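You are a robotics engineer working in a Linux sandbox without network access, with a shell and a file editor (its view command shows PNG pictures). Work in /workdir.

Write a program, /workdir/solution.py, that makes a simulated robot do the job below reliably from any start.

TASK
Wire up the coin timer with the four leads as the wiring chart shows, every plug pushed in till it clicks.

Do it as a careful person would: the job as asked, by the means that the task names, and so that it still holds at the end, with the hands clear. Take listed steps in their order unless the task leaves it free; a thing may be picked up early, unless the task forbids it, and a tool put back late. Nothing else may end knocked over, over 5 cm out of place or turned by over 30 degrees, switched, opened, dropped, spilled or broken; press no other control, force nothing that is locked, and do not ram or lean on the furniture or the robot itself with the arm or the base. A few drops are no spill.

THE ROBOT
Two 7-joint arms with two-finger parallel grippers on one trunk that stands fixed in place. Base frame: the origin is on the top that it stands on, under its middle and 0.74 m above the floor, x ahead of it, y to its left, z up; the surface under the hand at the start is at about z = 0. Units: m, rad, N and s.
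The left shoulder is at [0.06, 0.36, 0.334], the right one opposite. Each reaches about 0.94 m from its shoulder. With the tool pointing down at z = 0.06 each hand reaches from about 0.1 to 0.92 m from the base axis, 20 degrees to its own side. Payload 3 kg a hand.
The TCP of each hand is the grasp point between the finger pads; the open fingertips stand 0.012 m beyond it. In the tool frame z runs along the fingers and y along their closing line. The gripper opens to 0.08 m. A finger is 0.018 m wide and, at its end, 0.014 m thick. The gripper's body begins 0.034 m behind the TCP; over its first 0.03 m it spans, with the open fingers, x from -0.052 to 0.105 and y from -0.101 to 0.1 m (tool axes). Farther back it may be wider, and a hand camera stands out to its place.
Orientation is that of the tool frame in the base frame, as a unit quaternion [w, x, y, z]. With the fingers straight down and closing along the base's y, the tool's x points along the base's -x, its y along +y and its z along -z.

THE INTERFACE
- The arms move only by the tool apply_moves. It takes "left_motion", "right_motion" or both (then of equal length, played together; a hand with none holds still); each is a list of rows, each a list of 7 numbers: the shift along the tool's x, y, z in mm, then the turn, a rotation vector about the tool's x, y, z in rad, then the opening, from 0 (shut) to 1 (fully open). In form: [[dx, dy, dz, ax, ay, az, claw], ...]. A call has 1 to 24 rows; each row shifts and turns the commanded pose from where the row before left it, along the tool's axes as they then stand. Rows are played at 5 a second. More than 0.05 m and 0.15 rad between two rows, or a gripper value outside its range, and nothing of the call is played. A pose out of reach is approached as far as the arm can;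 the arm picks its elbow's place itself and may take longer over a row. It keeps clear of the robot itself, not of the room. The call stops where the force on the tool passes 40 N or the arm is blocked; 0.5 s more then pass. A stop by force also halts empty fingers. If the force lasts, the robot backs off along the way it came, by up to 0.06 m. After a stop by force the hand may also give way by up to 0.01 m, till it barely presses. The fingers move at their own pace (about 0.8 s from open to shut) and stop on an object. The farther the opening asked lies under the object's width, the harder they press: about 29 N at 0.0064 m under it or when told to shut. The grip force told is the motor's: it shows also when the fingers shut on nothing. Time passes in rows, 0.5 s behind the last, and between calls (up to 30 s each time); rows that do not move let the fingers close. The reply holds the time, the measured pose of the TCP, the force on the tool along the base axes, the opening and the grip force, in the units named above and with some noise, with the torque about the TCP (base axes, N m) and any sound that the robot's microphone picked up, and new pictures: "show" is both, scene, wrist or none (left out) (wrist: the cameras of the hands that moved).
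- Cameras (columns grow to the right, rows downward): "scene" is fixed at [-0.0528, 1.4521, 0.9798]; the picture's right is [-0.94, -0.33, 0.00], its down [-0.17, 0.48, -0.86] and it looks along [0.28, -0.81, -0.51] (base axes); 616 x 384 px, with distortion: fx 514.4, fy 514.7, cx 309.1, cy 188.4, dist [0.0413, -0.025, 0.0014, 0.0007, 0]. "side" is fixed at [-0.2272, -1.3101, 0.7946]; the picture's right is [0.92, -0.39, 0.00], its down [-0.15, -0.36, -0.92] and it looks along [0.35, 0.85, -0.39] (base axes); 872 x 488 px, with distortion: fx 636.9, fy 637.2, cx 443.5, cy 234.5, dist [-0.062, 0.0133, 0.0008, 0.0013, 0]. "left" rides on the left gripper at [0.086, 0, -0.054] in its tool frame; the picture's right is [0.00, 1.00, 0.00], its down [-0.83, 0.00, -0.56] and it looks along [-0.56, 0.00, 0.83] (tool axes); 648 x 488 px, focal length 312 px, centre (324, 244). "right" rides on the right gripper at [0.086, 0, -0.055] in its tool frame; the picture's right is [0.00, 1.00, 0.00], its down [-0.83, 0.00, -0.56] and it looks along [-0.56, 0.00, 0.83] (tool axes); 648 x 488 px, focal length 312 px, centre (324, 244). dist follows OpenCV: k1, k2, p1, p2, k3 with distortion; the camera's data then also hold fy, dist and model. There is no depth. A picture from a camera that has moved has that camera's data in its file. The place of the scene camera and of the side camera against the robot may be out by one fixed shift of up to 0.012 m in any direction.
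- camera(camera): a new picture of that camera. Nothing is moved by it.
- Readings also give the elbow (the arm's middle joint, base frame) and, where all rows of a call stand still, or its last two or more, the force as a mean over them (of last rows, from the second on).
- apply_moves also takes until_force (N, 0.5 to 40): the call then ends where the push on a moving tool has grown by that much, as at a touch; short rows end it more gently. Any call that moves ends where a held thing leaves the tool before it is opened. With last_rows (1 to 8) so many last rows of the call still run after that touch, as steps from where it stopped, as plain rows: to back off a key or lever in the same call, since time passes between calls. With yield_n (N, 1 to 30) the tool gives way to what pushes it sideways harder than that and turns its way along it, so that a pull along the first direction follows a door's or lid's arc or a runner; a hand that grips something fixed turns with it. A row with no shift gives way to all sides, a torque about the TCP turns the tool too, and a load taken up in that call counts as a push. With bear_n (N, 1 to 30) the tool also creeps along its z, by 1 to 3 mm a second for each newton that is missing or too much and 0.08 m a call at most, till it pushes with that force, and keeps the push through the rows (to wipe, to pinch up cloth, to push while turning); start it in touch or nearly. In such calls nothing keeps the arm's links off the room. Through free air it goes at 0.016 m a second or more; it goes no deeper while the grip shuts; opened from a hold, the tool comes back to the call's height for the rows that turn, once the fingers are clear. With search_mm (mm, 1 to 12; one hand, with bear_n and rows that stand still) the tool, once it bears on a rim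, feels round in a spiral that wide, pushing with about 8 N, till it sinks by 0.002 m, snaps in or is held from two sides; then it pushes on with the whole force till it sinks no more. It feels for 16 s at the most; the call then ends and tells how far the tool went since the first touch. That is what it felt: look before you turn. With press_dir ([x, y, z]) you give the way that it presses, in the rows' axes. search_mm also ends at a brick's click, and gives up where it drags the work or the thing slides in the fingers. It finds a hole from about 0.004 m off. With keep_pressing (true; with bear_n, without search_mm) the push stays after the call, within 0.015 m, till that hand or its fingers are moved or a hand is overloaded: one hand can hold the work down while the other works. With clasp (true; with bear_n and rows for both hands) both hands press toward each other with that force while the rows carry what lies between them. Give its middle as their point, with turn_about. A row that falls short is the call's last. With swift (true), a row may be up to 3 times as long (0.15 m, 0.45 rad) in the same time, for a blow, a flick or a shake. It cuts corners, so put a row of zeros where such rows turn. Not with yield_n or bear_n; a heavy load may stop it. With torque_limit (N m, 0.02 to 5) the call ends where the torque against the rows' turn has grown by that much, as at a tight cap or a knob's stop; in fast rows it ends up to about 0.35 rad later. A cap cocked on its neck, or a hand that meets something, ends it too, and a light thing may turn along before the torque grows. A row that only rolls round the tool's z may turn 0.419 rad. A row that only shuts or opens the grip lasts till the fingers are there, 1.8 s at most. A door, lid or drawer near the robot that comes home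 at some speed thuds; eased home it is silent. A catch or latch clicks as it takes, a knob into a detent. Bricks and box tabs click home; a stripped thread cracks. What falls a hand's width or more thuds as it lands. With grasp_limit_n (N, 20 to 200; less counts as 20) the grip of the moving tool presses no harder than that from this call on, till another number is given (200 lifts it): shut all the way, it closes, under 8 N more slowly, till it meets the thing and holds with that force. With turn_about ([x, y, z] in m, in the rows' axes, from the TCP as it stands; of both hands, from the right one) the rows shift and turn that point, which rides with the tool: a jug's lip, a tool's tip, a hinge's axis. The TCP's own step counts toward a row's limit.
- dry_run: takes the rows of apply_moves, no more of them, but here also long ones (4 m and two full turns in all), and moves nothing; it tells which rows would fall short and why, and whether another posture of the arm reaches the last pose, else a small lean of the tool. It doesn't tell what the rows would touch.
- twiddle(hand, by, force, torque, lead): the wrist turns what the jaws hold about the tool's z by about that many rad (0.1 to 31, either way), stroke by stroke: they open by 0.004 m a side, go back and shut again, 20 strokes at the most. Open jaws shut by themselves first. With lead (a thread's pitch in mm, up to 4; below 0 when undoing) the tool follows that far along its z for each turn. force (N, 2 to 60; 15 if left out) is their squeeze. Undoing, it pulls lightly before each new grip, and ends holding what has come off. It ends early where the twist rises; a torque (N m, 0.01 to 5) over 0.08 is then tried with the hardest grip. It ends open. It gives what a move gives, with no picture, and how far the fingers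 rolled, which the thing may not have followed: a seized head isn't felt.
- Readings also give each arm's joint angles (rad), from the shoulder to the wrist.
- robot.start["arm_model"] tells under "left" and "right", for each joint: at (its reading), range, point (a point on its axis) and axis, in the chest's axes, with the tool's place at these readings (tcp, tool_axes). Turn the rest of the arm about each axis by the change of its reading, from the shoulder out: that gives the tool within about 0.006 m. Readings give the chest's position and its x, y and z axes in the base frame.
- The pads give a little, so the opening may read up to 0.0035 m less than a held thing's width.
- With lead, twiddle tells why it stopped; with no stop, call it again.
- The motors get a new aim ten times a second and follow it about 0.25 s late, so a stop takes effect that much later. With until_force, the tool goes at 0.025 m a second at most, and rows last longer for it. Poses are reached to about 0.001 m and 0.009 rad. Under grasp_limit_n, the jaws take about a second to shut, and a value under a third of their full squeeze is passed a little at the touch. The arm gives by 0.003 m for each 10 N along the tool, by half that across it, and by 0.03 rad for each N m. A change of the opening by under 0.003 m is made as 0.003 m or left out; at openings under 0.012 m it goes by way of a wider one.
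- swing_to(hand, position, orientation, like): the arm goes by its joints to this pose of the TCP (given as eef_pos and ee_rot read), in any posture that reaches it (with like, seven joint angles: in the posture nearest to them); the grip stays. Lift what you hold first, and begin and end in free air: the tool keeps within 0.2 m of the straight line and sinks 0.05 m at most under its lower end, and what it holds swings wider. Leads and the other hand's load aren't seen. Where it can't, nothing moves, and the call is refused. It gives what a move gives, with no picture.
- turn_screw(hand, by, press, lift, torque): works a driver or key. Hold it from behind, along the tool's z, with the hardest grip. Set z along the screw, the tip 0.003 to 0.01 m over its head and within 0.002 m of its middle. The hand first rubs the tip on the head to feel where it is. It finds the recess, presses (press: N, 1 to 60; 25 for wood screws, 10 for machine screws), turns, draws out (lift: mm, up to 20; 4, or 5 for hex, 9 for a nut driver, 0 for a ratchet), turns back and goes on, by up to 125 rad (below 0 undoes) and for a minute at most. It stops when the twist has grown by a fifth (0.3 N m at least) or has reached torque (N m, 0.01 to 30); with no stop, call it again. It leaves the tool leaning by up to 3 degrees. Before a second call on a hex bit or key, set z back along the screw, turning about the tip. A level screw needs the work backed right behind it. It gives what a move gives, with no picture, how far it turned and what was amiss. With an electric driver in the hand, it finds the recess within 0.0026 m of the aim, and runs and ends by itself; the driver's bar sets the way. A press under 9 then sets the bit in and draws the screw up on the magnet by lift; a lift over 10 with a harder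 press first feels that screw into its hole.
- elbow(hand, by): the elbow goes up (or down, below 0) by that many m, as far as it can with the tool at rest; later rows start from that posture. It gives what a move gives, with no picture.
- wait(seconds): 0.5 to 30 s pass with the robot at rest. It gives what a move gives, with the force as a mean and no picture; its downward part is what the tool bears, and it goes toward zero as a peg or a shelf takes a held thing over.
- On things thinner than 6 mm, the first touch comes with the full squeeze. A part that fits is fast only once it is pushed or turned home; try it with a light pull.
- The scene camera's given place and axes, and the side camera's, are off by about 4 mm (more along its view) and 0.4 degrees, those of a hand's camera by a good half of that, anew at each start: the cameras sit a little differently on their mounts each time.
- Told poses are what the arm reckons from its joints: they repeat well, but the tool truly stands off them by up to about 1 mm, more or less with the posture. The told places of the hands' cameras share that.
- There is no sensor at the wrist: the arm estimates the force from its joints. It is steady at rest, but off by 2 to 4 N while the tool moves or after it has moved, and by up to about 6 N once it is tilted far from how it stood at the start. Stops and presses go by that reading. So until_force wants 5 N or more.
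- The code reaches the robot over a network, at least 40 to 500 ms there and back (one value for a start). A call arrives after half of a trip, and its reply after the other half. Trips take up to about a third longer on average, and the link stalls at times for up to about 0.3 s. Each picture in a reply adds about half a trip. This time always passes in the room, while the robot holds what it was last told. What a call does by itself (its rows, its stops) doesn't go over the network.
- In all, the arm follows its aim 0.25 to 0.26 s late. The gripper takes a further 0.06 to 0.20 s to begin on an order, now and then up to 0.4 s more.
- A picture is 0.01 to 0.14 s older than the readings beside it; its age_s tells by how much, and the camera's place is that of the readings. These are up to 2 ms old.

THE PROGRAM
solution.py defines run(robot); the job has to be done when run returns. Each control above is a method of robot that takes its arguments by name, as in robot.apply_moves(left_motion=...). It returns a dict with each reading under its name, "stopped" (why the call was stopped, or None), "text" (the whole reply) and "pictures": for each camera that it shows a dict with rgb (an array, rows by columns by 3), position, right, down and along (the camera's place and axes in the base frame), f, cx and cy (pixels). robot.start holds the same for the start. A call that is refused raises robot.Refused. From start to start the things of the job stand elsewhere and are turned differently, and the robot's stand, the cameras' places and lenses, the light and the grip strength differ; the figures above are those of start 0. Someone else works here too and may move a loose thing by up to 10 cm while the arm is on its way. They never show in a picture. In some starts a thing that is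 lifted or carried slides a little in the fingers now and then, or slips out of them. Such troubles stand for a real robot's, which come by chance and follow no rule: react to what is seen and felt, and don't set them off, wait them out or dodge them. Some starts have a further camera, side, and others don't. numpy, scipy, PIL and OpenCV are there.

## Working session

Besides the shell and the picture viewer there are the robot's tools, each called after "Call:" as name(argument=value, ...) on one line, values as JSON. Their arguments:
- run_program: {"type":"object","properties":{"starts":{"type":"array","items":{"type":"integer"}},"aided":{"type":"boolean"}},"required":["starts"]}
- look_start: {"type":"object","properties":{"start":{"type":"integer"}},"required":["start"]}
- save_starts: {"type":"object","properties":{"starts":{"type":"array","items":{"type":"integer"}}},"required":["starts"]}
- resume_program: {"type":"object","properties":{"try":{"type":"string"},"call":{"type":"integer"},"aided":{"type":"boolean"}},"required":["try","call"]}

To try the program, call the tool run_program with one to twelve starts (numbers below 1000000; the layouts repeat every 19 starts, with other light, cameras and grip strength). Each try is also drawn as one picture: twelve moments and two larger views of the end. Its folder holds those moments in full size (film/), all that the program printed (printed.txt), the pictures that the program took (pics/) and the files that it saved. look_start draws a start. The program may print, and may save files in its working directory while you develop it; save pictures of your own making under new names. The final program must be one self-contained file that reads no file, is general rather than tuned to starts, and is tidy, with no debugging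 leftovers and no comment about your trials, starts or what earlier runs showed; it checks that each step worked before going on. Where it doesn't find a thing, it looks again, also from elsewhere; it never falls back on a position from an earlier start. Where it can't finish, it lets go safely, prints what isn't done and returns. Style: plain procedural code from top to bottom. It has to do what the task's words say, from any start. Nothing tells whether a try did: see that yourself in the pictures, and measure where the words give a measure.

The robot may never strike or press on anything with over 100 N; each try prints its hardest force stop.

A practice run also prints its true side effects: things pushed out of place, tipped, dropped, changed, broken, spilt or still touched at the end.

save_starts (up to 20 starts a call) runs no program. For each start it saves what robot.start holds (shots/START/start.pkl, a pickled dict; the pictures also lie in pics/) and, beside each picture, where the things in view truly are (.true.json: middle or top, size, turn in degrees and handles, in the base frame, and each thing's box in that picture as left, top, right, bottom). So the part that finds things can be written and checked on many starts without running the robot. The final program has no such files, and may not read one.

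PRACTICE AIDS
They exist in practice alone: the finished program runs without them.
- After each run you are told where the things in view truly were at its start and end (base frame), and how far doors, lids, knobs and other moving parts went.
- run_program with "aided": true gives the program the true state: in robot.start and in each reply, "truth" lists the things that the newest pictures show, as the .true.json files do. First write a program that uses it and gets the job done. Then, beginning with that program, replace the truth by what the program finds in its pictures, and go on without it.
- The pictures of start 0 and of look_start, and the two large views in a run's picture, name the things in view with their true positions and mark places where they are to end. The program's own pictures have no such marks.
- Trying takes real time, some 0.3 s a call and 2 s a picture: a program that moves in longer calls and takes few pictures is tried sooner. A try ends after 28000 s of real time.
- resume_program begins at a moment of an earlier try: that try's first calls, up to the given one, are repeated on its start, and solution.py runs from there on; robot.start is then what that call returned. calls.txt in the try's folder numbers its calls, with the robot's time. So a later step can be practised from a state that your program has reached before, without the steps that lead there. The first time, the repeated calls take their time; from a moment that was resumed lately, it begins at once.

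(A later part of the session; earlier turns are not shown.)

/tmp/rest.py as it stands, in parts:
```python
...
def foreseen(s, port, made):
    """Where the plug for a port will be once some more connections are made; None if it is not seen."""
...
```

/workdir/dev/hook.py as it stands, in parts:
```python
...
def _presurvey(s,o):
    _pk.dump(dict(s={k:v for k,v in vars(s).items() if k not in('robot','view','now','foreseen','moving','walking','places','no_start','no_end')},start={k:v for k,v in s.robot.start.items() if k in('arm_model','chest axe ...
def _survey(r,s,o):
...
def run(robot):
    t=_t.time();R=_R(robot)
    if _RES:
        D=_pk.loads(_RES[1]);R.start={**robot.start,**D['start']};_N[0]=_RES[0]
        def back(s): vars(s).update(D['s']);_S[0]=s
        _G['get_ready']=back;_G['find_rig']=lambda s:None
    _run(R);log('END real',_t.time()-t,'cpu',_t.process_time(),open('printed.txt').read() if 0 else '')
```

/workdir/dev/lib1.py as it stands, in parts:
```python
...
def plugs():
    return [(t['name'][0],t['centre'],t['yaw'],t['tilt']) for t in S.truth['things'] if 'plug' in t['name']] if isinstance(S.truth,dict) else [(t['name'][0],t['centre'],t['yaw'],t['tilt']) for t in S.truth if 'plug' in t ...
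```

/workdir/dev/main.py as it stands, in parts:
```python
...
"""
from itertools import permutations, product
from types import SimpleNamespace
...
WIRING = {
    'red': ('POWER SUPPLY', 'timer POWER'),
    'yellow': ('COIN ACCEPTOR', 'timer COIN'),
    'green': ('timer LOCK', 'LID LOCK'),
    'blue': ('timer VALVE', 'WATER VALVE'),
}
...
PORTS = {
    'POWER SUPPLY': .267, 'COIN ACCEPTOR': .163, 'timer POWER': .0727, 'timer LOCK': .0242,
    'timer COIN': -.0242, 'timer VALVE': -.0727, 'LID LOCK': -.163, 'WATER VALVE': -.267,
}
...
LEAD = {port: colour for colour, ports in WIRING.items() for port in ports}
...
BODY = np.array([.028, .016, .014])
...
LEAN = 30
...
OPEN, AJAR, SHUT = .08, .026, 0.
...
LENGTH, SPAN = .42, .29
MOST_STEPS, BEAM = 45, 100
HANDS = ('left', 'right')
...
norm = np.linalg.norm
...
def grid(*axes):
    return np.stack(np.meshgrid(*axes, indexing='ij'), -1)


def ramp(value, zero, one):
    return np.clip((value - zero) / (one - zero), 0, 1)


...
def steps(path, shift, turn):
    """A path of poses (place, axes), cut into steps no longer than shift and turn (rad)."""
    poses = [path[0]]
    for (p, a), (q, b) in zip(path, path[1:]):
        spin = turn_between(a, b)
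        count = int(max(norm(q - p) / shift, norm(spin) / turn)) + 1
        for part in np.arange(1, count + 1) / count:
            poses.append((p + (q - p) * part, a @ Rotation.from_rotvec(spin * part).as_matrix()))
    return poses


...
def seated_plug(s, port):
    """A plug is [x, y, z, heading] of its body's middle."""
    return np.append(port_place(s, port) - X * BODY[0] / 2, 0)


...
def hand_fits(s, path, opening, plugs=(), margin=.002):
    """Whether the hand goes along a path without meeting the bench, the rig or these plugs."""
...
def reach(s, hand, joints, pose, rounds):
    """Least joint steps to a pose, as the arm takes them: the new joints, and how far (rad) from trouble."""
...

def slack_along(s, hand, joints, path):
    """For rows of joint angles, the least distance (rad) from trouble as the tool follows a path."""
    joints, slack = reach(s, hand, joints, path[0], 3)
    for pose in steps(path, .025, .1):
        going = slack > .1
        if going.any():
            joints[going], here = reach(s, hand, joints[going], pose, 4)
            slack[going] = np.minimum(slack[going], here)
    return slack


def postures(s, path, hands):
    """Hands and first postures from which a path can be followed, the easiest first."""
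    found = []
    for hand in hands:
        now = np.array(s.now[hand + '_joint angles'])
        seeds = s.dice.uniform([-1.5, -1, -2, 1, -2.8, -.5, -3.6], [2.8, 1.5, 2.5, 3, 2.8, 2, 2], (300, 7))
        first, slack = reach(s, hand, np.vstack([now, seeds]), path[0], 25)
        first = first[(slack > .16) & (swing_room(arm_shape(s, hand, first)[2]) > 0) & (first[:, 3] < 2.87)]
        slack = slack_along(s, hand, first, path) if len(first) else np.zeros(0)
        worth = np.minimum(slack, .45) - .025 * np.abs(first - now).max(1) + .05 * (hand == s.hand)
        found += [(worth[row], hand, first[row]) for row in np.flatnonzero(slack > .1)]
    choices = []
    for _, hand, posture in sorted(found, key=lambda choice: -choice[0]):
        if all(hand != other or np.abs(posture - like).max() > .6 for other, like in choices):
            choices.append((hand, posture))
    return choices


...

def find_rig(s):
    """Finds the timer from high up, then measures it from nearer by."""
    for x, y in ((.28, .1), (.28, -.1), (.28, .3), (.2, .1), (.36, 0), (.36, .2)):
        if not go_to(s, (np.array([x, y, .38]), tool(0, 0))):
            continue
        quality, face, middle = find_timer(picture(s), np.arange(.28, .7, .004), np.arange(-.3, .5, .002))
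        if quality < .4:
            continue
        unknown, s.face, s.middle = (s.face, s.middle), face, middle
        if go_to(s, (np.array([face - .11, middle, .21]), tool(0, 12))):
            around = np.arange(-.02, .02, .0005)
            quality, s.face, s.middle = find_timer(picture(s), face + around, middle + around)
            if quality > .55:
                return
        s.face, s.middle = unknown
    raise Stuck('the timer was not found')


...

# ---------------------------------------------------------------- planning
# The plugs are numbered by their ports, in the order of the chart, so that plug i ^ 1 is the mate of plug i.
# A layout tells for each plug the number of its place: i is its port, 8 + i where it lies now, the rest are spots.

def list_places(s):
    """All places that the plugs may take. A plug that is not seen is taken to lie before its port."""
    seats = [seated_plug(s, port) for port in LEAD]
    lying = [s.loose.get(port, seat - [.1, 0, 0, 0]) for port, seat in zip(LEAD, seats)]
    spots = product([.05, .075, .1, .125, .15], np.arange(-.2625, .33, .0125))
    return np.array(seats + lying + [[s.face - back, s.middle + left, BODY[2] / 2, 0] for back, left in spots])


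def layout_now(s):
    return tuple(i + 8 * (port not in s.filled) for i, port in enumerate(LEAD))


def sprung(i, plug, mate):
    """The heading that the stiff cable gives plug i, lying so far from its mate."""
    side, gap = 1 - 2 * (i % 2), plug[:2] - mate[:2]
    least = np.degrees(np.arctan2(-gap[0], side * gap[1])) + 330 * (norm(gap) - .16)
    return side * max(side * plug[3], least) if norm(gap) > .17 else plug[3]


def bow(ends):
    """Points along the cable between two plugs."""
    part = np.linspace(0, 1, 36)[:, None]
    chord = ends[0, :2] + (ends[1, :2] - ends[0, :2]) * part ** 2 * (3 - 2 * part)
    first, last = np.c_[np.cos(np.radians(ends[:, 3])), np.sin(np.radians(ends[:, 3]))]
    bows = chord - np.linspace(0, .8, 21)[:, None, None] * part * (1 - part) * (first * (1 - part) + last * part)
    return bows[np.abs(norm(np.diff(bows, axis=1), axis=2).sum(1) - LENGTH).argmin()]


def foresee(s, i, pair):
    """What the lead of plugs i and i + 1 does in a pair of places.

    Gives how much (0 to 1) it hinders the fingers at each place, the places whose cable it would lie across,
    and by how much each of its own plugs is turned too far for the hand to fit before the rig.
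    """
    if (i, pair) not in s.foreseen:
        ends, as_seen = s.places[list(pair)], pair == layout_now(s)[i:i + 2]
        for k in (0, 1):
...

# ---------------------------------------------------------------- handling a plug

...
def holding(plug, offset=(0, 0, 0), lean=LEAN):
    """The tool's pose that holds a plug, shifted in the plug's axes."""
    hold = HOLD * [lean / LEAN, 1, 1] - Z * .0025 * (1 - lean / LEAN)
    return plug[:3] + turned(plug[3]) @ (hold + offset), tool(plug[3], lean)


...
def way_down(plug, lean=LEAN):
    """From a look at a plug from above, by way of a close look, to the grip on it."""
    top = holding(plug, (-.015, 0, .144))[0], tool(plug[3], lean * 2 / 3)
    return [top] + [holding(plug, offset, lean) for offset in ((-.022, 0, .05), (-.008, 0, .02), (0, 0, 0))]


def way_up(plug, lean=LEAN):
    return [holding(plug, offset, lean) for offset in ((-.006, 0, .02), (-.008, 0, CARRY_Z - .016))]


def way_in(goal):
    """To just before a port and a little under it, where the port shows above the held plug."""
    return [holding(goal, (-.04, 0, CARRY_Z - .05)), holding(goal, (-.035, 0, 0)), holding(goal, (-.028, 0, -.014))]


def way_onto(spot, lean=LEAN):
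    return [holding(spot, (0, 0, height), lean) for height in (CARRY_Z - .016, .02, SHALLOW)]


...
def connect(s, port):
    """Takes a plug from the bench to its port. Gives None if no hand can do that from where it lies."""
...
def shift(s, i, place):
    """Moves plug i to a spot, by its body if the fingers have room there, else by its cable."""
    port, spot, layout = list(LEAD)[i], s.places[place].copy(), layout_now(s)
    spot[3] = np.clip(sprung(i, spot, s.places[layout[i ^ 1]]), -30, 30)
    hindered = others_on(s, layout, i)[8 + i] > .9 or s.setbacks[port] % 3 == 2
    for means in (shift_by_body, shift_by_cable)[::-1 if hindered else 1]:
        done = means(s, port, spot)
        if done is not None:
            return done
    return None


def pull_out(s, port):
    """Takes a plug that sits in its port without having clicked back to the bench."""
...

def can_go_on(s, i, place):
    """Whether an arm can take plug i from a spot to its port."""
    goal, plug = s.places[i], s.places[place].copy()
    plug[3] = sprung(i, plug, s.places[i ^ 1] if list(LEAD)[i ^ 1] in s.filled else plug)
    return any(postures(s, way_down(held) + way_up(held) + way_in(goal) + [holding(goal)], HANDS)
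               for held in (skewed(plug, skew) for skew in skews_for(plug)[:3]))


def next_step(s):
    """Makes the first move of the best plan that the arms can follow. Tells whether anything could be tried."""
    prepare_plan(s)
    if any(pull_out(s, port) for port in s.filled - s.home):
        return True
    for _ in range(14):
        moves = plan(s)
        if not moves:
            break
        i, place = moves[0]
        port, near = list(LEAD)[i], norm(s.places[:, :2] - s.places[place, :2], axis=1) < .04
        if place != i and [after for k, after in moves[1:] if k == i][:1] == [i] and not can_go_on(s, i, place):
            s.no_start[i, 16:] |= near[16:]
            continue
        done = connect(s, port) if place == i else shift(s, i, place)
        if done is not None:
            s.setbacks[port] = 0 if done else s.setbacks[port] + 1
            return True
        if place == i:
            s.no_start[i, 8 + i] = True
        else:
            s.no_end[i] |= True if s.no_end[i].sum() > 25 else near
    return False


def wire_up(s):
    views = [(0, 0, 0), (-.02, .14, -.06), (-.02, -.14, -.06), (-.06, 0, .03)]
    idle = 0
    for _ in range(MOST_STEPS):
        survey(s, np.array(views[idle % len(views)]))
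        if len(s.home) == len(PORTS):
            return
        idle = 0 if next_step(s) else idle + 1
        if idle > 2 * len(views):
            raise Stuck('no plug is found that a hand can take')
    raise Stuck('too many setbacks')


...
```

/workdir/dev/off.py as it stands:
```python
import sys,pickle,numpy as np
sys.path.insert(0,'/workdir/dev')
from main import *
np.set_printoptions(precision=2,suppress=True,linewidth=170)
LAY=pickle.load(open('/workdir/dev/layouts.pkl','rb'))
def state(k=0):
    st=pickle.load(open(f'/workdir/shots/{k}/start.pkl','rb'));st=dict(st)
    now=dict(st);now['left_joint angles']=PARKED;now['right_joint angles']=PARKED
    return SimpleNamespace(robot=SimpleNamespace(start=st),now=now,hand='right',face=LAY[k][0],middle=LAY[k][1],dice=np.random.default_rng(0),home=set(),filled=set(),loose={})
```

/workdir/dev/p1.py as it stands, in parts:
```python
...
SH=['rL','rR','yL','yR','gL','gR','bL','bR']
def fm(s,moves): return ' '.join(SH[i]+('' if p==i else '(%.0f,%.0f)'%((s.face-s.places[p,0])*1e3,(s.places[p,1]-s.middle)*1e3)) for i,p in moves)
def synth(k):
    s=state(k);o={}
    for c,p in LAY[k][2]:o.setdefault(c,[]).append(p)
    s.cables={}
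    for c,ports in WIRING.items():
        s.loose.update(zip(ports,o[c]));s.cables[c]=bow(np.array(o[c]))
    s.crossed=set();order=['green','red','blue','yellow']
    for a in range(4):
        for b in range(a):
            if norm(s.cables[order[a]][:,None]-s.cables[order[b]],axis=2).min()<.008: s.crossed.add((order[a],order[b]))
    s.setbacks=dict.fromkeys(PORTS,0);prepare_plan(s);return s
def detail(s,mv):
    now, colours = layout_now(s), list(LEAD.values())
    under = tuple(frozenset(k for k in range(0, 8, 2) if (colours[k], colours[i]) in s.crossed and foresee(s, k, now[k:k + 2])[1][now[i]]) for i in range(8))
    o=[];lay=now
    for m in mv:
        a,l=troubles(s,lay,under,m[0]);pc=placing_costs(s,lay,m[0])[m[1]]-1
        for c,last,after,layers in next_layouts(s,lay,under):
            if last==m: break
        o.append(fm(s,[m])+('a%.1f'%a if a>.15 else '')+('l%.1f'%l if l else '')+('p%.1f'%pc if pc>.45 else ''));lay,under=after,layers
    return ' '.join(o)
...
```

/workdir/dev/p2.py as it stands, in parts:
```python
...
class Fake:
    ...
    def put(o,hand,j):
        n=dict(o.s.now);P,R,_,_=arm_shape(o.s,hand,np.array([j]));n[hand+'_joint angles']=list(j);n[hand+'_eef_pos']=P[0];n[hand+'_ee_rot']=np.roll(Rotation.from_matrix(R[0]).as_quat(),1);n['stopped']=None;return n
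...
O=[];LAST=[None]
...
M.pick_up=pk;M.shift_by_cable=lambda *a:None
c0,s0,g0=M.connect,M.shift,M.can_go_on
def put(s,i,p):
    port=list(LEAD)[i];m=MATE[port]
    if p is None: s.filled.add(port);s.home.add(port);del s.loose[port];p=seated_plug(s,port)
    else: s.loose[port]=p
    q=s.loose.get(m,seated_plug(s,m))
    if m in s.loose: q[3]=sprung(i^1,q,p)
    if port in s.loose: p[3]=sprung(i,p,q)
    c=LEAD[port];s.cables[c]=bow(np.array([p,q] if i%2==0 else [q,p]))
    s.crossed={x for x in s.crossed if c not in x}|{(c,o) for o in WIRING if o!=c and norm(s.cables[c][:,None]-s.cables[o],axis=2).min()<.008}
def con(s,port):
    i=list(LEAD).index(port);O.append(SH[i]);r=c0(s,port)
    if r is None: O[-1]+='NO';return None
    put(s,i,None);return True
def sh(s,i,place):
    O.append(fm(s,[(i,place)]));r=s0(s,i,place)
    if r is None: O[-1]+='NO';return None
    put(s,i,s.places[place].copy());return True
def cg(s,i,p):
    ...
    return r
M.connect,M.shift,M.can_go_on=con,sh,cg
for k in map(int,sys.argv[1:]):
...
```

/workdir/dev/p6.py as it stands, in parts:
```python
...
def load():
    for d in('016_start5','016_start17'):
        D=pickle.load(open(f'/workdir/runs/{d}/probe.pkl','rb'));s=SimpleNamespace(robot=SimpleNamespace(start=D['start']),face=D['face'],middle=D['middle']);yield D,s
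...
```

```bash
cd /workdir/dev; python - <<'E'
t=open('main.py').read()
# vectorised paths
t=t.replace("count = int(max(norm(q - p) / shift, norm(spin) / turn)) + 1","count = int(max(norm(q - p, axis=-1).max() / shift, norm(spin) / turn)) + 1")
a=t.index('def slack_along(');b=t.index('def postures(')
t=t[:a]+'''def slack_along(s, hand, joints, path, shift=.025):
    """For rows of joint angles, the least distance (rad) from trouble as the tool follows a path."""
    joints, slack = reach(s, hand, joints, path[0], 3)
    for place, axes in steps(path, shift, 4 * shift):
        going = slack > .1
        if going.any():
            joints[going], here = reach(s, hand, joints[going], (np.broadcast_to(place, (len(joints), 3))[going], axes), 4)
            slack[going] = np.minimum(slack[going], here)
    return slack


'''+t[b:]
a=t.index('# ---------------------------------------------------------------- planning');b=t.index('# ---------------------------------------------------------------- handling a plug')
new='''# ---------------------------------------------------------------- planning
# The plugs are numbered by their ports, in the order of the chart, so that plug i ^ 1 is the mate of plug i.
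# A layout tells for each plug the number of its place: i is its port, 8 + i where it lies now, the rest are spots.
# Costs are counted in moves.

def spots_on_bench(s):
    backs, lefts = np.moveaxis(grid(BACKS, LEFTS).reshape(-1, 2), -1, 0)
    return np.c_[s.face - backs, s.middle + lefts, np.tile([BODY[2] / 2, 0], (len(backs), 1))]


def spot_number(s, points):
    """The place number of the spot nearest to each point."""
    row, column = (np.interp(offset, values, range(len(values))).round().astype(int)
                   for offset, values in ((s.face - points[..., 0], BACKS), (points[..., 1] - s.middle, LEFTS)))
    return 16 + row * len(LEFTS) + column


def nearness(spots, places, spread):
    return np.exp(-(norm(spots[:, None, :2] - places[..., :2], axis=-1) / spread) ** 2)


def out_of_reach(s, way, heading, lean):
    """For each spot, how doubtful (0 to 1) it is that a hand can take a plug there and go on along a way."""
    spots = spots_on_bench(s)
    tried = spots.reshape(len(BACKS), -1, 4)[1::2, ::3].reshape(-1, 4) + [0, 0, 0, heading]
    fine = np.zeros(len(tried), bool)
    for hand in HANDS:
        ends = [posture for _, posture in postures(s, way[::-1], [hand])]
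        if ends:
            plug, places = np.array([0, 0, 0, heading]), np.tile(tried[:, :3], (len(ends), 1))
            path = [(places + place, axes) for place, axes in way_down(plug, lean) + way_up(plug, lean)] + way
            fine |= (slack_along(s, hand, np.repeat(ends, len(tried), 0), path[::-1], .04) > .1).reshape(len(ends), -1).any(0)
    fine &= [hand_fits(s, way_down(plug, lean)[-1:], AJAR) for plug in tried]
    weights = nearness(spots, tried, .025)
    return 1 - weights @ fine / weights.sum(1)


def size_up_reach(s):
    """What each spot adds to the cost of taking each plug there, and to that of going on to its port."""
    middle = np.array([s.face - .08, s.middle, BODY[2] / 2, 0])
    s.take_costs = np.tile(5 * out_of_reach(s, way_onto(middle, 10), 0, 10), (8, 1))
    goals = [seated_plug(s, port) for port in LEAD]
    s.port_costs = np.array([3 * out_of_reach(s, way_in(goal) + [holding(goal)], 20 * outward(i), LEAN) for i, goal in enumerate(goals)])


def outward(i):
    """1 for the left plug of a lead, -1 for the right one."""
    return 1 - 2 * (i % 2)


def layout_now(s):
    return tuple(i + 8 * (port not in s.filled) for i, port in enumerate(LEAD))


def sprung(i, plug, mate):
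    """The heading that the stiff cable gives plug i, lying so far from its mate."""
    side, gap = outward(i), plug[:2] - mate[:2]
    least = np.degrees(np.arctan2(-gap[0], side * gap[1])) + min(550 * (norm(gap) - .2), 60)
    return side * max(side * plug[3], least) if norm(gap) > .17 else plug[3]


def bow(ends):
    """Points along the cable between two plugs."""
    part = np.linspace(0, 1, 36)[:, None]
    chord = ends[0, :2] + (ends[1, :2] - ends[0, :2]) * part ** 2 * (3 - 2 * part)
    first, last = np.c_[np.cos(np.radians(ends[:, 3])), np.sin(np.radians(ends[:, 3]))]
    bows = chord - np.linspace(0, .8, 21)[:, None, None] * part * (1 - part) * (first * (1 - part) + last * part)
    return bows[np.abs(norm(np.diff(bows, axis=1), axis=2).sum(1) - LENGTH).argmin()]


def foresee(s, i, pair):
    """What the lead of plugs i and i + 1 does in a pair of places.

    Gives how much (0 to 1) it hinders the fingers at each place, the places whose cable it would lie across,
    and by how much each of its own plugs is turned too far for the hand to fit before the rig.
    """
    if (i, pair) not in s.foreseen:
        ends, as_seen = s.places[list(pair)], pair == layout_now(s)[i:i + 2]
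        for k in (0, 1):
            if pair[k] >= 8 and not as_seen:
                ends[k, 3] = sprung(k, ends[k], ends[1 - k])
        points = np.r_[ends[:, :2], s.cables[list(WIRING)[i // 2]] if as_seen else bow(ends)]
        widths = np.where(np.arange(len(points)) < 2, .024, .009)
        for seat in ends[np.array(pair) < 8]:
            widths = np.maximum(widths, .024 * ramp(norm(points - seat[:2], axis=1), .15, .1))
        dx, dy = (points[:, k] - s.places[:, k, None] for k in (0, 1))
        cos, sin = (turn(np.radians(s.places[:, 3:])) for turn in (np.cos, np.sin))
        ahead, aside = dx * cos + dy * sin, dy * cos - dx * sin
        clear = (np.hypot(np.maximum(np.abs(ahead + .004) - .02, 0), aside) - widths).min(1)
        across = ((ahead < 0) & (ahead > -.16) & (np.abs(aside) < .012)).any(1)
        back = s.face - ends[:, 0]
        excess = np.abs(ends[:, 3]) - np.where(back < .095, np.degrees(np.arcsin(ramp(back, -.006, .095))), 90)
        s.foreseen[i, pair] = ramp(clear, .009 if as_seen else .016, 0), across, excess
    return s.foreseen[i, pair]


def others_on(s, layout, i):
    """How much the other leads hinder the fingers at each place."""
    return np.max([foresee(s, k, layout[k:k + 2])[0] for k in range(0, 8, 2) if k != i & 6], 0)


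def troubles(s, layout, under, i):
    """How awkward (0 to 1) plug i is to grip, and what it costs to lift it from under other leads."""
    awkward = max(foresee(s, k, layout[k:k + 2])[0][layout[i]] for k in range(0, 8, 2) if k != i & 6)
    excess = foresee(s, i & 6, layout[i & 6:][:2])[2][i % 2]
    lifting = 0
    for k in under[i]:
        # The lead will stay hooked into a finished one, which is the worse the farther apart they belong.
        apart = abs(s.places[k, 1] - s.places[i & 6, 1]) - .19
        lifting += .3 + 20 * max(apart, 0) if layout[k:k + 2] == (k, k + 1) else 1
    return max(awkward, min(max(excess, 0) / 35, 1) ** 2), lifting


def prepare_plan(s):
    """Lists the places, and what a move and the rest of a lead's way would cost with no other lead about.

    The tables have a row for each place of a plug and a column for each place of its mate.
    A plug that is not seen is taken to lie before its port.
    """
    seats = [seated_plug(s, port) for port in LEAD]
    s.places = np.vstack(seats + [s.loose.get(port, seat - [.1, 0, 0, 0]) for port, seat in zip(LEAD, seats)] + [spots_on_bench(s)])
    s.foreseen, s.barred = {}, np.zeros((8, len(s.places)))
    s.taking, s.going_on = (costs[:, spot_number(s, s.places) - 16] for costs in (s.take_costs, s.port_costs))
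    number, back = np.arange(len(s.places)), s.face - s.places[:, 0]
    gap = s.places[:, :2] - s.places[:, None, :2]
    length = norm(gap, axis=2)
    behind = (gap[..., 0] + (-.07 - gap[..., 0]) * ramp(length, SPAN, SPAN + .08)).clip(-.2, .2)
    trailing = s.places[:, None, :2] + np.stack([behind, np.sign(gap[..., 1]) * np.sqrt(SPAN ** 2 - behind ** 2)], 2)
    s.dragged = np.where((length > SPAN) & (number >= 8), spot_number(s, trailing), number)
    pulling = np.where(number < 8, 50 * ramp(length, SPAN - .04, SPAN + .06) ** 2, .5 * ramp(length, SPAN - .05, SPAN) + 2 * (length - SPAN).clip(0))
    own = np.where((number >= 16) & (back > .04) & (back < .16), 2 * np.abs(back - .09), 99)
    s.moving = [1 + np.where(number == i, 0, own)[:, None] + pulling + 8 * ramp(-gap[..., 1] * outward(i), .07, 0) for i in range(8)]
    s.walking = np.full((8,) + length.shape, 99.)
    for i in list(range(8)) * 6:
        s.walking[i, i, i ^ 1] = 0
        total = s.moving[i] + np.take_along_axis(s.walking[i], s.dragged, 1)
        left = np.where(number < 8, 99, s.taking[i])[:, None] + np.minimum(total[16:].min(0), s.going_on[i, :, None] + total[i])
        s.walking[i] = np.minimum(left, s.walking[i])
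        s.walking[i ^ 1] = s.walking[i].T


def placing_costs(s, layout, i):
    """What it costs to put plug i at each place in this layout, with what its mate would be dragged across."""
    mate, covered = layout[i ^ 1], others_on(s, layout, i)
    costs = s.moving[i][:, mate] + 2.5 * covered * (np.arange(len(covered)) >= 16) + s.barred[i] * (layout == layout_now(s))
    drags = s.dragged[:, mate] != mate
    way = s.places[s.dragged[drags, mate], None, :2] - s.places[mate, :2]
    met = covered[spot_number(s, s.places[mate, :2] + way * np.linspace(.15, 1.15, 8)[:, None])]
    costs[drags] += met.max(1, initial=0) + 2 * met[:, -3:].mean(1)
    return costs


def best_spots(s, layout, i, count):
    """The best spots for plug i, apart from each other, with an eye to what the other leads will cover."""
    costs = placing_costs(s, layout, i) + s.walking[i, range(len(s.places)), s.dragged[:, layout[i ^ 1]]]
    costs += .3 * others_on(s, tuple(range(8)), i) + .5 * np.abs(s.places[:, 1] - s.places[i, 1])
    costs[:16] = np.inf
    spots = []
    for _ in range(count):
        spots.append(int(costs.argmin()))
        costs[norm(s.places[:, :2] - s.places[spots[-1], :2], axis=1) < .03] = np.inf
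    return spots


def next_layouts(s, layout, under):
    """All sensible moves from a layout: the cost, the move (plug, place), and the layout and layering after it."""
    for i, port in enumerate(LEAD):
        if layout[i] == i or port not in s.loose:
            continue
        awkward, lifting = troubles(s, layout, under, i)
        costs = placing_costs(s, layout, i) + s.taking[i, layout[i]] + lifting + 2.5 * awkward
        costs[i] += 3.5 * awkward + s.going_on[i, layout[i]]
        for place in [i] + best_spots(s, layout, i, 3):
            if costs[place] < 50:
                after = list(layout)
                after[i], after[i ^ 1] = place, int(s.dragged[place, layout[i ^ 1]])
                across = foresee(s, i & 6, tuple(after[i & 6:][:2]))[1]
                layers = [leads - {i & 6} | ({i & 6} if across[after[k]] and k != i ^ 1 else set()) for k, leads in enumerate(under)]
                layers = tuple(leads if after[k] == layout[k] else frozenset() for k, leads in enumerate(layers))
                snagging = (after[i ^ 1] != layout[i ^ 1]) * 1.5 * len(under[i ^ 1])
                yield costs[place] + snagging, (i, place), tuple(after), layers


def plan(s):
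    """The cheapest moves that bring every plug to its port, found by a beam search over unlike layouts."""
    now, colours = layout_now(s), list(LEAD.values())
    under = tuple(frozenset(k for k in range(0, 8, 2) if (colours[k], colours[i]) in s.crossed and foresee(s, k, now[k:k + 2])[1][now[i]])
                  for i in range(8))
    beam, best, partial = [(0, 0, (), now, under)], (np.inf, ()), ()
    while beam and len(beam[0][2]) < 24:
        kinds = {}
        for _, spent, moves, layout, under in beam:
            for cost, last, after, layers in next_layouts(s, layout, under):
                walks = [s.walking[k][after[k:k + 2]] for k in range(0, 8, 2)]
                least = spent + cost + sum(walks)
                kind = (*(min(place // 8, 2) for place in after), *(int(walk) for walk in walks))
                if least < min(best[0], kinds.get(kind, best)[0]):
                    ahead = sum(np.dot(troubles(s, after, layers, k), (2, .7)) for k in range(8) if after[k] != k)
                    if least + ahead < kinds.get(kind, best)[0]:
                        kinds[kind] = (least + ahead, spent + cost, moves + (last,), after, layers)
        beam = sorted(kinds.values())[:BEAM]
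        partial = partial or (beam[0][2] if beam else ())
        best = min([best] + [(spent, moves) for _, spent, moves, layout, _ in beam if max(layout) < 8])
    s.cost = best[0]
    return best[1] or partial


'''
t=t[:a]+new+t[b:]
t=t.replace("MOST_STEPS, BEAM = 45, 100","# The spots where a plug may lie: how far before the rig, and how far to the left of its middle.\nBACKS, LEFTS = np.arange(1, 9) * .025, np.arange(-30, 31) * .0125\nMOST_STEPS, BEAM = 45, 100")
t=t.replace("    spot[3] = np.clip(sprung(i, spot, s.places[layout[i ^ 1]]), -30, 30)\n","    spot[3] = outward(i) * np.clip(outward(i) * sprung(i, spot, s.places[s.dragged[place, layout[i ^ 1]]]), 12, 30)\n")
a=t.index('def can_go_on(');b=t.index('def wire_up(')
t=t[:a]+'''def next_step(s):
    """Makes the first move of the best plan that the arms can follow. Tells whether anything could be tried."""
    prepare_plan(s)
    if any(pull_out(s, port) for port in s.filled - s.home):
        return True
    for _ in range(14):
        moves = plan(s)
        if not moves:
            break
        i, place = moves[0]
        port = list(LEAD)[i]
        done = connect(s, port) if place == i else shift(s, i, place)
        s.setbacks[port] = 0 if done else s.setbacks[port] + (done is not None)
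        # What has not worked from here is made dearer for later plans.
        here = nearness(s.places[16:], s.places[8 + i], .025)[:, 0]
        if not done:
            (s.port_costs if place == i else s.take_costs)[i] += .7 * here
        if done is not None:
            return True
        s.barred[i, place] = 99
        if place != i:
            s.barred[i, 16:] += 1.5 + 99 * nearness(s.places[16:], s.places[place], .025)[:, 0]
    return False


'''+t[b:]
t=t.replace("        find_rig(s)\n        wire_up(s)","        find_rig(s)\n        size_up_reach(s)\n        wire_up(s)")
open('main.py','w').write(t)
p=open('p1.py').read()
p=p.replace("s.setbacks=dict.fromkeys(PORTS,0);prepare_plan(s)","s.setbacks=dict.fromkeys(PORTS,0);tables(s);prepare_plan(s)")
p=p.replace("def synth(k):","""import os
def tables(s):
    f='/tmp/reach_%d_%d.pkl'%(s.face*100+.5,s.middle*100+.5)
    if not os.path.exists(f): size_up_reach(s);pickle.dump((s.take_costs,s.port_costs),open(f,'wb'))
    s.take_costs,s.port_costs=pickle.load(open(f,'rb'))
def synth(k):""")
p=p.replace("+('p%.1f'%pc if pc>.45 else ''))","+('p%.1f'%pc if pc>.65 else '')+('t%.1f'%tk if (tk:=s.taking[m[0],lay[m[0]]]+(m[0]==m[1])*s.going_on[m[0],lay[m[0]]])>.3 else '')+('>'+fm(s,[(m[0]^1,after[m[0]^1])])[2:] if after[m[0]^1]!=lay[m[0]^1] else ''))")
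open('p1.py','w').write(p)
E
cat > p13.py <<'E'
from p1 import *
for k in map(int,sys.argv[1:]):
    s=state(k);t=time.time();tables(s);print(k,'%.0fs'%(time.time()-t))
    A=[s.take_costs[0]/5]+list(s.port_costs/3)
    for g in ((0,1,2),(3,6,8)):
        print('   '.join((['take']+SH)[i].ljust(31) for i in g))
        for r in (1,3,5): print('   '.join(''.join('.123456789#'[int(v*10+.3)] for v in A[i].reshape(8,-1)[r,::-2]) for i in g))
E
export OMP_NUM_THREADS=1; rm -f /tmp/reach_*; (python p13.py 0 17 10 > /tmp/a.txt 2>&1 & python p13.py 5 8 > /tmp/b.txt 2>&1; wait); cat /tmp/a.txt /tmp/b.txt
```

```text
0 5s
take                              rL                                rR                             
..........................39###   ##71................39#########   ###93.....................39###
#971......................39###   93..................39#########   #####71...................39###
##71......................39###   #######971........17###########   #######971................39###
yL                                gR                                bR                             
93..................39#########   ###93.....................39###   ###########71.............39###
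93..................39#########   #####71...................39###   #############971..........39###
#######971........17###########   #######971................39###   ###############93.........39###
17 4s
take                              rL                                rR                             
93........................39###   ..................17###########   ###93.....................39###
93........................39###   ####971..........39############   ######93..................39###
####971...................39###   ######93....179################   ##########971..179#971....39###
yL                                gR                                bR                             
..................17###########   ##############71..........39###   ##############71..........39###
####971..........39############   ###############93.........39###   ###############93.........39###
######93....179################   ###################971....39###   ###################971....39###
10 5s
take                              rL                                rR                             
..........................39###   ..................17###########   ##71......................39###
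93........................39###   ..................17###########   ##71......................39###
93........................39###   ####971..........39############   ######93..................39###
yL                                gR                                bR                             
..................17###########   ##71......................39###   #########93...............39###
..................17###########   ###93.....................39###   ############93............39###
####971..........39############   #########93...............39###   ##############71..........39###
5 5s
take                              rL                                rR                             
..........................39###   17#93............39############   ######93..................39###
179#961...................39###   ######93.........39############   ######93..................39###
###93.....................39###   ############93...39############   #########93...............39###
yL                                gR                                bR                             
###93................17########   ######93..................39###   ##############71..........39###
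##71.................17########   ########71................39###   ################971.......39###
#########93..........17########   #########93...............39###   ##################93......39###
8 5s
take                              rL                                rR                             
..........................39###   17####93..........17###########   ..383.....................39###
..39##93..................39###   ..39#####93.......17###########   #######971................39###
######93..................39###   17#############93.17###########   ############93..........17#####
yL                                gR                                bR                             
17###71..............17########   ########71................39###   ####################71....39###
#####71..............17########   #########93...............39###   ####################71....39###
##########971........17########   ############93............39###   #####################93...39###
```

```bash
cd /workdir/dev; export OMP_NUM_THREADS=1; (python p1.py 100 0 1 2 3 4 5 6 7 8 9 > /tmp/a.txt 2>&1 & python p1.py 100 10 11 12 13 14 15 16 17 18 > /tmp/b.txt 2>&1; wait); cat /tmp/a.txt /tmp/b.txt
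```

```text
 0 n12 h11.3 c17.2 3s bR bL(150,-188) rL(100,150) rR gR(50,-50)a0.2p0.7>(100,238) gL gR rL yL(75,-88) yLp2.7>(75,-112) yR bL
 1 n11 h10.7 c15.2 3s gL(100,300) rL rR(100,187) yL(150,50)p0.8>(200,-238) bR bLl1.0 gRp1.9>(75,113) gL yR rR yL
 2 n17 h11.6 c20.7 4s bR(100,-162) bL gR(75,200) rL(100,150) rR(100,75) yL(150,50)p0.7>(100,-238) yR bR(100,-225) bR rL(75,263) gR(100,125) rL rR(100,187)a0.2 gRp2.1>(75,113) gL rR yL
 3 n13 h9.7 c15.5 3s gR(125,-100)>(100,187) rRl1.0 gL rL yR(100,-200) yL(150,50) bL(75,-62) yR yL bR bL(150,-188) gR bL
 4 n11 h10.3 c17.2 3s rL rR(50,125) yL(150,75)p0.8>(200,-213) bL yR bR yL gR(150,-50)l0.3 gLl1.0 gR rRa0.5l0.3
 5 n1 h12.0 cinf 6s rL
 6 n9 h10.9 c13.7 2s bR bL gRp2.1>(75,113) gL rL rR yL(150,50)a0.4p0.7>(200,-238) yR yL
 7 n21 h11.0 c28.9 5s yR(75,-150) bL(75,25) bR>(75,12) bL(150,-188) rR(75,38) yL(75,88) yR(100,-38) bL gR(75,138) rL rR(100,187) yL(100,88) yL(75,50) yL(100,88) yL(75,50) yR gL(50,225) gRp1.6>(75,113) gL rR yLa0.8
 8 n1 h11.2 cinf 5s gR(75,75)
 9 n10 h10.9 c14.6 3s bR(150,-213) bL gRl1.0p1.8>(75,113) gL rL yL(150,50)p1.3>(200,-238) yR rR yL bR
10 n11 h11.5 c15.0 3s rR bL gR(100,-125)p0.9>(175,162) gL rL yL(150,50)l1.0p0.9>(200,-238) bR(100,-225) gRl1.0 bR yR yL
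11 n11 h10.4 c14.4 3s rL rR(100,113) bL yL(75,50)p0.7>(150,-238) yR bR yL gR(150,-50)l0.3 gL gR rRa0.3l0.3
12 n1 h12.3 cinf 6s gR(50,112)
13 n1 h12.7 cinf 5s bR(75,-150)
14 n19 h10.8 c25.0 4s rR(100,75) rL(75,263) rR(75,100) yL(125,50)p0.8>(200,-238) bL bR yR(100,-38) yL yR(125,50) rR(100,100) rR(50,75) yR(100,-38) rR(100,75) rR yR gRp3.6>(75,113) gL(50,25)a0.4 rL gL
15 n12 h10.7 c18.5 3s rR(75,50) rL rR bL yL(150,50)p0.8>(200,-238) yR bR yL gR(150,-50)a1.0l0.3 gL(100,38)a0.5l1.4 gL gR
16 n21 h11.6 c29.5 5s bR(150,-150) bL(100,-75) rR(75,50) rL yL(150,50)p0.8>(200,-238) yR bR(100,-225) bR gR(100,113)l1.0 yL bL(75,-100) gL(100,200)t0.5 gR(150,-50)a0.3l0.3 bL(100,-88) gL(50,113) bL(75,-62) bL(100,-88) gL bL gR rRa0.7l0.3
17 n11 h11.8 c18.1 3s bL bR(150,-225) gR(100,-138)l1.0>(175,150) rR gLt0.3 rL gR yL(50,-25)p0.7>(150,-300) yLp3.3>(75,-113) yR bR
18 n14 h12.5 c18.6 4s rL(75,150) yL(125,50)p0.8>(200,-238) bR rR(50,75) bL yR rL yL gR(50,112)a0.4l1.0 gL(100,200) gR(150,-50)a0.2 gL gR rRl0.3
```

```bash
cd /workdir/dev; python - <<'E'
t=open('main.py').read()
a=t.index("    beam, best, partial = [(0, 0, (), now, under)]");b=t.index("    s.cost = best[0]")
t=t[:a]+'''    # Layouts compete only with those that have the same plugs in their ports, and only the best of each kind goes on.
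    stage, best = [(0, 0, (), now, under)], (np.inf, ())
    while stage:
        best, fresh, kinds, further = min(stage)[1:3], stage, {}, {}
        for _ in range(4):
            found = {}
            for _, spent, moves, layout, under in fresh:
                for cost, last, after, layers in next_layouts(s, layout, under):
                    walks = [s.walking[k][after[k:k + 2]] for k in range(0, 8, 2)]
                    kind = (*(min(place // 8, 2) for place in after), *(int(walk) for walk in walks))
                    if spent + cost + sum(walks) < kinds.get(kind, np.inf):
                        total = spent + cost + sum(walks) + sum(np.dot(troubles(s, after, layers, k), (2, .7)) for k in range(8) if after[k] != k)
                        if total < kinds.get(kind, np.inf):
                            kinds[kind] = total
                            (further if last[0] == last[1] else found)[kind] = (total, spent + cost, moves + (last,), after, layers)
            fresh = the_best(found.values(), BEAM // 2)
        stage = the_best(further.values(), BEAM)
'''+t[b:]
t=t.replace("    return best[1] or partial","    return best[1]")
t=t.replace("def plan(s):",'''def the_best(states, count):
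    """The cheapest states; each one makes others with the same plugs in their ports seem dearer."""
    ranked, rivals = [], Counter()
    for state in sorted(states):
        seated = tuple(place < 8 for place in state[3])
        ranked.append((state[0] + .7 * rivals[seated], state))
        rivals[seated] += 1
    return [state for _, state in sorted(ranked)[:count]]


def plan(s):''')
t=t.replace("from itertools import","from collections import Counter\nfrom itertools import")
open('main.py','w').write(t)
E
export OMP_NUM_THREADS=1; (python p1.py 60 0 1 2 3 4 5 6 7 8 9 > /tmp/a.txt 2>&1 & python p1.py 60 10 11 12 13 14 15 16 17 18 > /tmp/b.txt 2>&1; wait); cat /tmp/a.txt /tmp/b.txt
```

```text
 0 n13 h11.3 c17.1 2s bL(125,-38) bR(150,-200) gRp0.9>(75,113) gL(100,25) rL(125,150) rRl1.0 bLl1.0 gL rL yL(150,50)p0.8>(200,-238) yR yL bR
 1 n10 h10.7 c16.1 2s yL(150,50)p0.8>(200,-238) bR bLl1.0 gRp1.7>(75,113) gL rR(100,88)a0.9 rR rL yR yL
 2 n12 h11.6 c17.4 2s bR(100,-162) bL rL(75,162) rR(100,75) yL(150,50)p0.7>(100,-238) yR bR gRp3.4>(75,113) gLa0.2 rL yL rRl0.3
 3 n12 h9.7 c16.2 2s rL(75,250) rR(100,113) yL(125,50) bLp0.9 yR yL bR gR(150,-50)a0.2l0.3 gL rL gR rRa0.3l0.3
 4 n13 h10.3 c17.5 2s rR(100,25) yL(150,62)p0.8>(200,-225) bL(100,-75) yR rL rR(50,125) gR(150,-50)p1.0 gLl1.0 rR yLa0.2 bR gR bLl0.3
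 5 n12 h12.0 c19.2 2s yL(125,-50) bR(125,-188) bL rL bR yL(150,50)a0.2 yRl1.2 gR(100,125)l1.0t0.4 gRp2.6>(75,112) gL rR yL
 6 n9 h10.9 c13.7 2s bR bL gRp2.1>(75,113) gL rL rR yL(150,50)a0.4p0.7>(200,-238) yR yL
 7 n13 h11.0 c17.7 2s bL(75,25) bR>(75,12) bL(75,-112) rR(75,38) gRp0.9>(75,113) gL(100,-12) rL rR gL yL(150,50)a0.2l0.3 yRl1.0 yL bLl0.3
 8 n13 h11.2 c20.4 3s bR bL(50,-125) rL(50,150) yL(125,50)a0.2 yRl1.0 rR(50,75) gR(100,112) bL gRp3.3t0.3>(75,112) gL rL rR yLa0.2
 9 n11 h10.9 c15.2 2s bR(150,-213) bL yL(125,50)p1.2>(200,-238) yR rL rR(100,187) gRp1.6>(75,113) gL bR rR yLa0.2
10 n11 h11.5 c15.0 2s rR bL gR(100,-125)p0.9>(175,162) gL rL yL(150,50)l1.0p0.9>(200,-238) bR(100,-225) gRl1.0 bR yR yL
11 n11 h10.4 c13.4 2s bL rL yL(150,50)p0.8>(200,-238) bR rR(100,113)l1.0 gR(150,-50) gL gR rR yR yL
12 n13 h12.3 c19.6 2s bR bL(125,-112) gR(50,112) gRp0.9>(75,112) gL(100,0) rL(75,162) rRl1.0 rL bLl1.0 gL yL(150,50)a1.0p0.8>(200,-238) yR yL
13 n12 h12.7 c18.3 2s bR(75,-150) yL(125,-50) bL bR rR gR(50,112) gRp3.3>(75,112) gL rL yL(150,50)a0.2l0.3p1.0>(200,-238) yR yL
14 n11 h10.8 c16.2 2s rR yL(150,50)p1.0>(200,-238) rL(75,263) bR bL yR gRp2.9>(75,113) gL(50,25)a0.4 rL gL yL
15 n12 h10.7 c17.5 2s rR(75,50) rL rR yL(150,50)p0.8>(200,-238) bL yR bR(100,-225) gR(75,-125)a1.0>(100,162) gL gR yL bR
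16 n10 h11.6 c18.0 2s bR>(75,12) bL rL gRl1.0p1.9>(75,113) gL(150,-50) rR gL yL(150,50)a0.6l1.2p0.8>(200,-238) yR yL
17 n11 h11.8 c18.4 3s bR(150,-225) gR(100,-138)l1.0>(175,150) rR gLt0.3 gR rL bLl0.3 yL(50,-25)p0.7>(150,-300) yLp3.3>(75,-113) yR bR
18 n14 h12.5 c18.1 3s yL(125,50)p0.8>(200,-238) bR gR(50,112) rL(50,162) rR(75,13) bL gL(100,200) gRp1.7>(75,112) gL(100,-38) rR rL gL yR yLa0.2
```

```bash
cd /workdir/dev; sed -i 's/MOST_STEPS, BEAM = 45, 100/MOST_STEPS, BEAM = 45, 80/' main.py; python - <<'E'
p=open('p2.py').read()
p=p.replace("c0,s0,g0=M.connect,M.shift,M.can_go_on","c0,s0=M.connect,M.shift").replace("M.connect,M.shift,M.can_go_on=con,sh,cg","M.connect,M.shift=con,sh")
p=p.replace("def put(s,i,p):\n","def put(s,i,p,n):\n    d=s.dragged[n,layout_now(s)[i^1]]\n    if d!=layout_now(s)[i^1]: s.loose[list(LEAD)[i^1]]=s.places[d].copy();O[-1]+='>'\n")
p=p.replace("put(s,i,None)","put(s,i,None,i)").replace("s.places[place].copy());return True","s.places[place].copy(),place);return True")
open('p2.py','w').write(p)
h=open('hook.py').read()
h='\n'.join(l for l in h.split('\n') if 'can_go_on' not in l)
h=h.replace("'places','no_start','no_end')","'places','barred','dragged','taking','going_on')")
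h=h.replace("_G['find_rig']=lambda s:None","_G['find_rig']=_G['size_up_reach']=lambda s:None")
open('hook.py','w').write(h)
E
export OMP_NUM_THREADS=1; (timeout 570 python p2.py 0 8 10 17 2 12 14 > /tmp/a.txt 2>&1 & timeout 570 python p2.py 1 5 6 15 13 18 7 > /tmp/b.txt 2>&1; wait); cat /tmp/a.txt /tmp/b.txt | cut -c1-500
```

```text
0 n30 bL(125,-38):r bL(125,-38):r bL(125,-38):r bL(125,-38):r bL(125,-38):r bL(125,-38):r bL(125,-38):r bL(125,-38):r bL(125,-38):r bL(125,-38):r bL(125,-38):r bL(125,-38):r bL(125,-38):r bL(125,-38):r bL(125,-38):r bL(125,-38):r bL(125,-38):r bL(125,-38):r bL(125,-38):r bL(125,-38):r bL(125,-38):r bL(125,-38):r bL(125,-38):r bL(125,-38):r bL(125,-38):r bL(125,-38):r bL(125,-38):r bL(125,-38):r bL(125,-38):r bL(125,-38):r hops 121 115s
8 n13 bR:l-12 bL(50,-125):l gR(75,75):r gR:r> rL(50,150):r gL(100,38):r-12 yL(150,50):r gL:r rR:r rLNO yR:r rL:l-12 yL:r bL:r hops 79 24s
10 n14 bL:r bR:l-12 gR(100,-125):r> gR(100,-125):l> yL(125,50):l> gL(125,-50):r gR(100,-162):l rL:r rR(75,112):r gR:r gL:r yR:l yL:r rR:r hops 103 22s
17 n14 bR(150,-225):l bL:r gR(100,-138):r> gL(100,88):r gR:l gL(100,-38):r rR:r gL:r yL(75,-25):l> rL:r yL:r> yR(75,-25):r+12 bR:l yR:l hops 96 24s
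2 n13 bR(100,-162):r bL:r rL(75,162):r rR(100,75):r yL(150,50):r> yR:r bR:l gR:r> gL(100,12):r-24 rL:r gL:r rR:r yL:r hops 60 23s
12 n14 gR(50,112):r-12 rL(75,162):r rR(100,75):r bL:r yL(150,50):r> bR(75,-200):r gR:r> bR:r gL(125,-50):r-24 rL:l-24 gL:l yR:l rR:r+12 yL:r hops 82 30s
14 n12 rR(100,75):r yL(150,50):r> bR(50,-225):l gR:r> gL(50,12):r-24 gL:r bR:r rL:r bL:r rR:r yR:l yL:r hops 73 23s
1 n12 yL(150,50):r> gL(100,300):r+12 rL:r rR(100,187):r bR:l bL:l yR:l gR:l> gLNO gL(75,38):r-24 gL:r rR:r yL:r hops 61 22s
5 n15 yL(125,-50):r rL(50,188):r bR(125,-188):r bL:r-24 gR(75,138):r bR(125,-200):l yL(150,50):r yR:r gR:r> gL(100,25):r-24 gL:r rL:l-24 rR:r yL:r bR:l hops 85 32s
6 n10 bR:l bL:l gR:r> gL:r-12 rR:r-12 rL:r yL(125,50):l> yR:l yL(100,138):r yL:r hops 61 13s
15 n14 rR(75,50):r rLNO bL:r rLNO rL(75,162):r rLNO rR:r yL(150,50):r> rL(100,150):r gR(150,-50):r+12l0 bR:r gL:r gR:r+12 rLNO yR:r rLNO rL(50,250):r yL:r rL:l-12 hops 76 35s
13 n14 yL(125,50):r> bR(100,-150):r bL:r gR(100,100):r bR:l gR:r+12> rLNO gL(75,-25):r-12 rR(75,75):r rLNO gL:r rL(50,213):r rL:l+24 yR:l yL:r rR:r hops 86 29s
18 n30 rL(75,150):r bR(125,-238):r gR(50,112):r gL(100,200)NO bL(100,-100):r gL(100,200)NO gR(50,112):r gR(50,112):r gR(50,112):r gR(50,112):r gR(50,112):r gR(50,112):r gR(50,112):r gR(50,112):r gR(50,112):r gR(50,112):r gR(50,112):r gR(50,112):r gR(50,112):r gR(50,112):r gR(50,112):r gR(50,112):r gR(50,112):r gR(50,112):r gR(50,112):r gR(50,112):r gR(50,112):r gR(50,112):r gR(50,112):r gR(50,112):r gR(50,112):r gR(50,112):r hops 83 120s
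7 n15 bL(75,25):r bR(75,-213):l bL(75,-112):r rR(75,38):r bR:l yL(150,62):r yR:r gR:r> gL(150,-62):r-12 rL:r rR(100,88):r yL:r rR:r bL:r gL:r hops 83 29s
```

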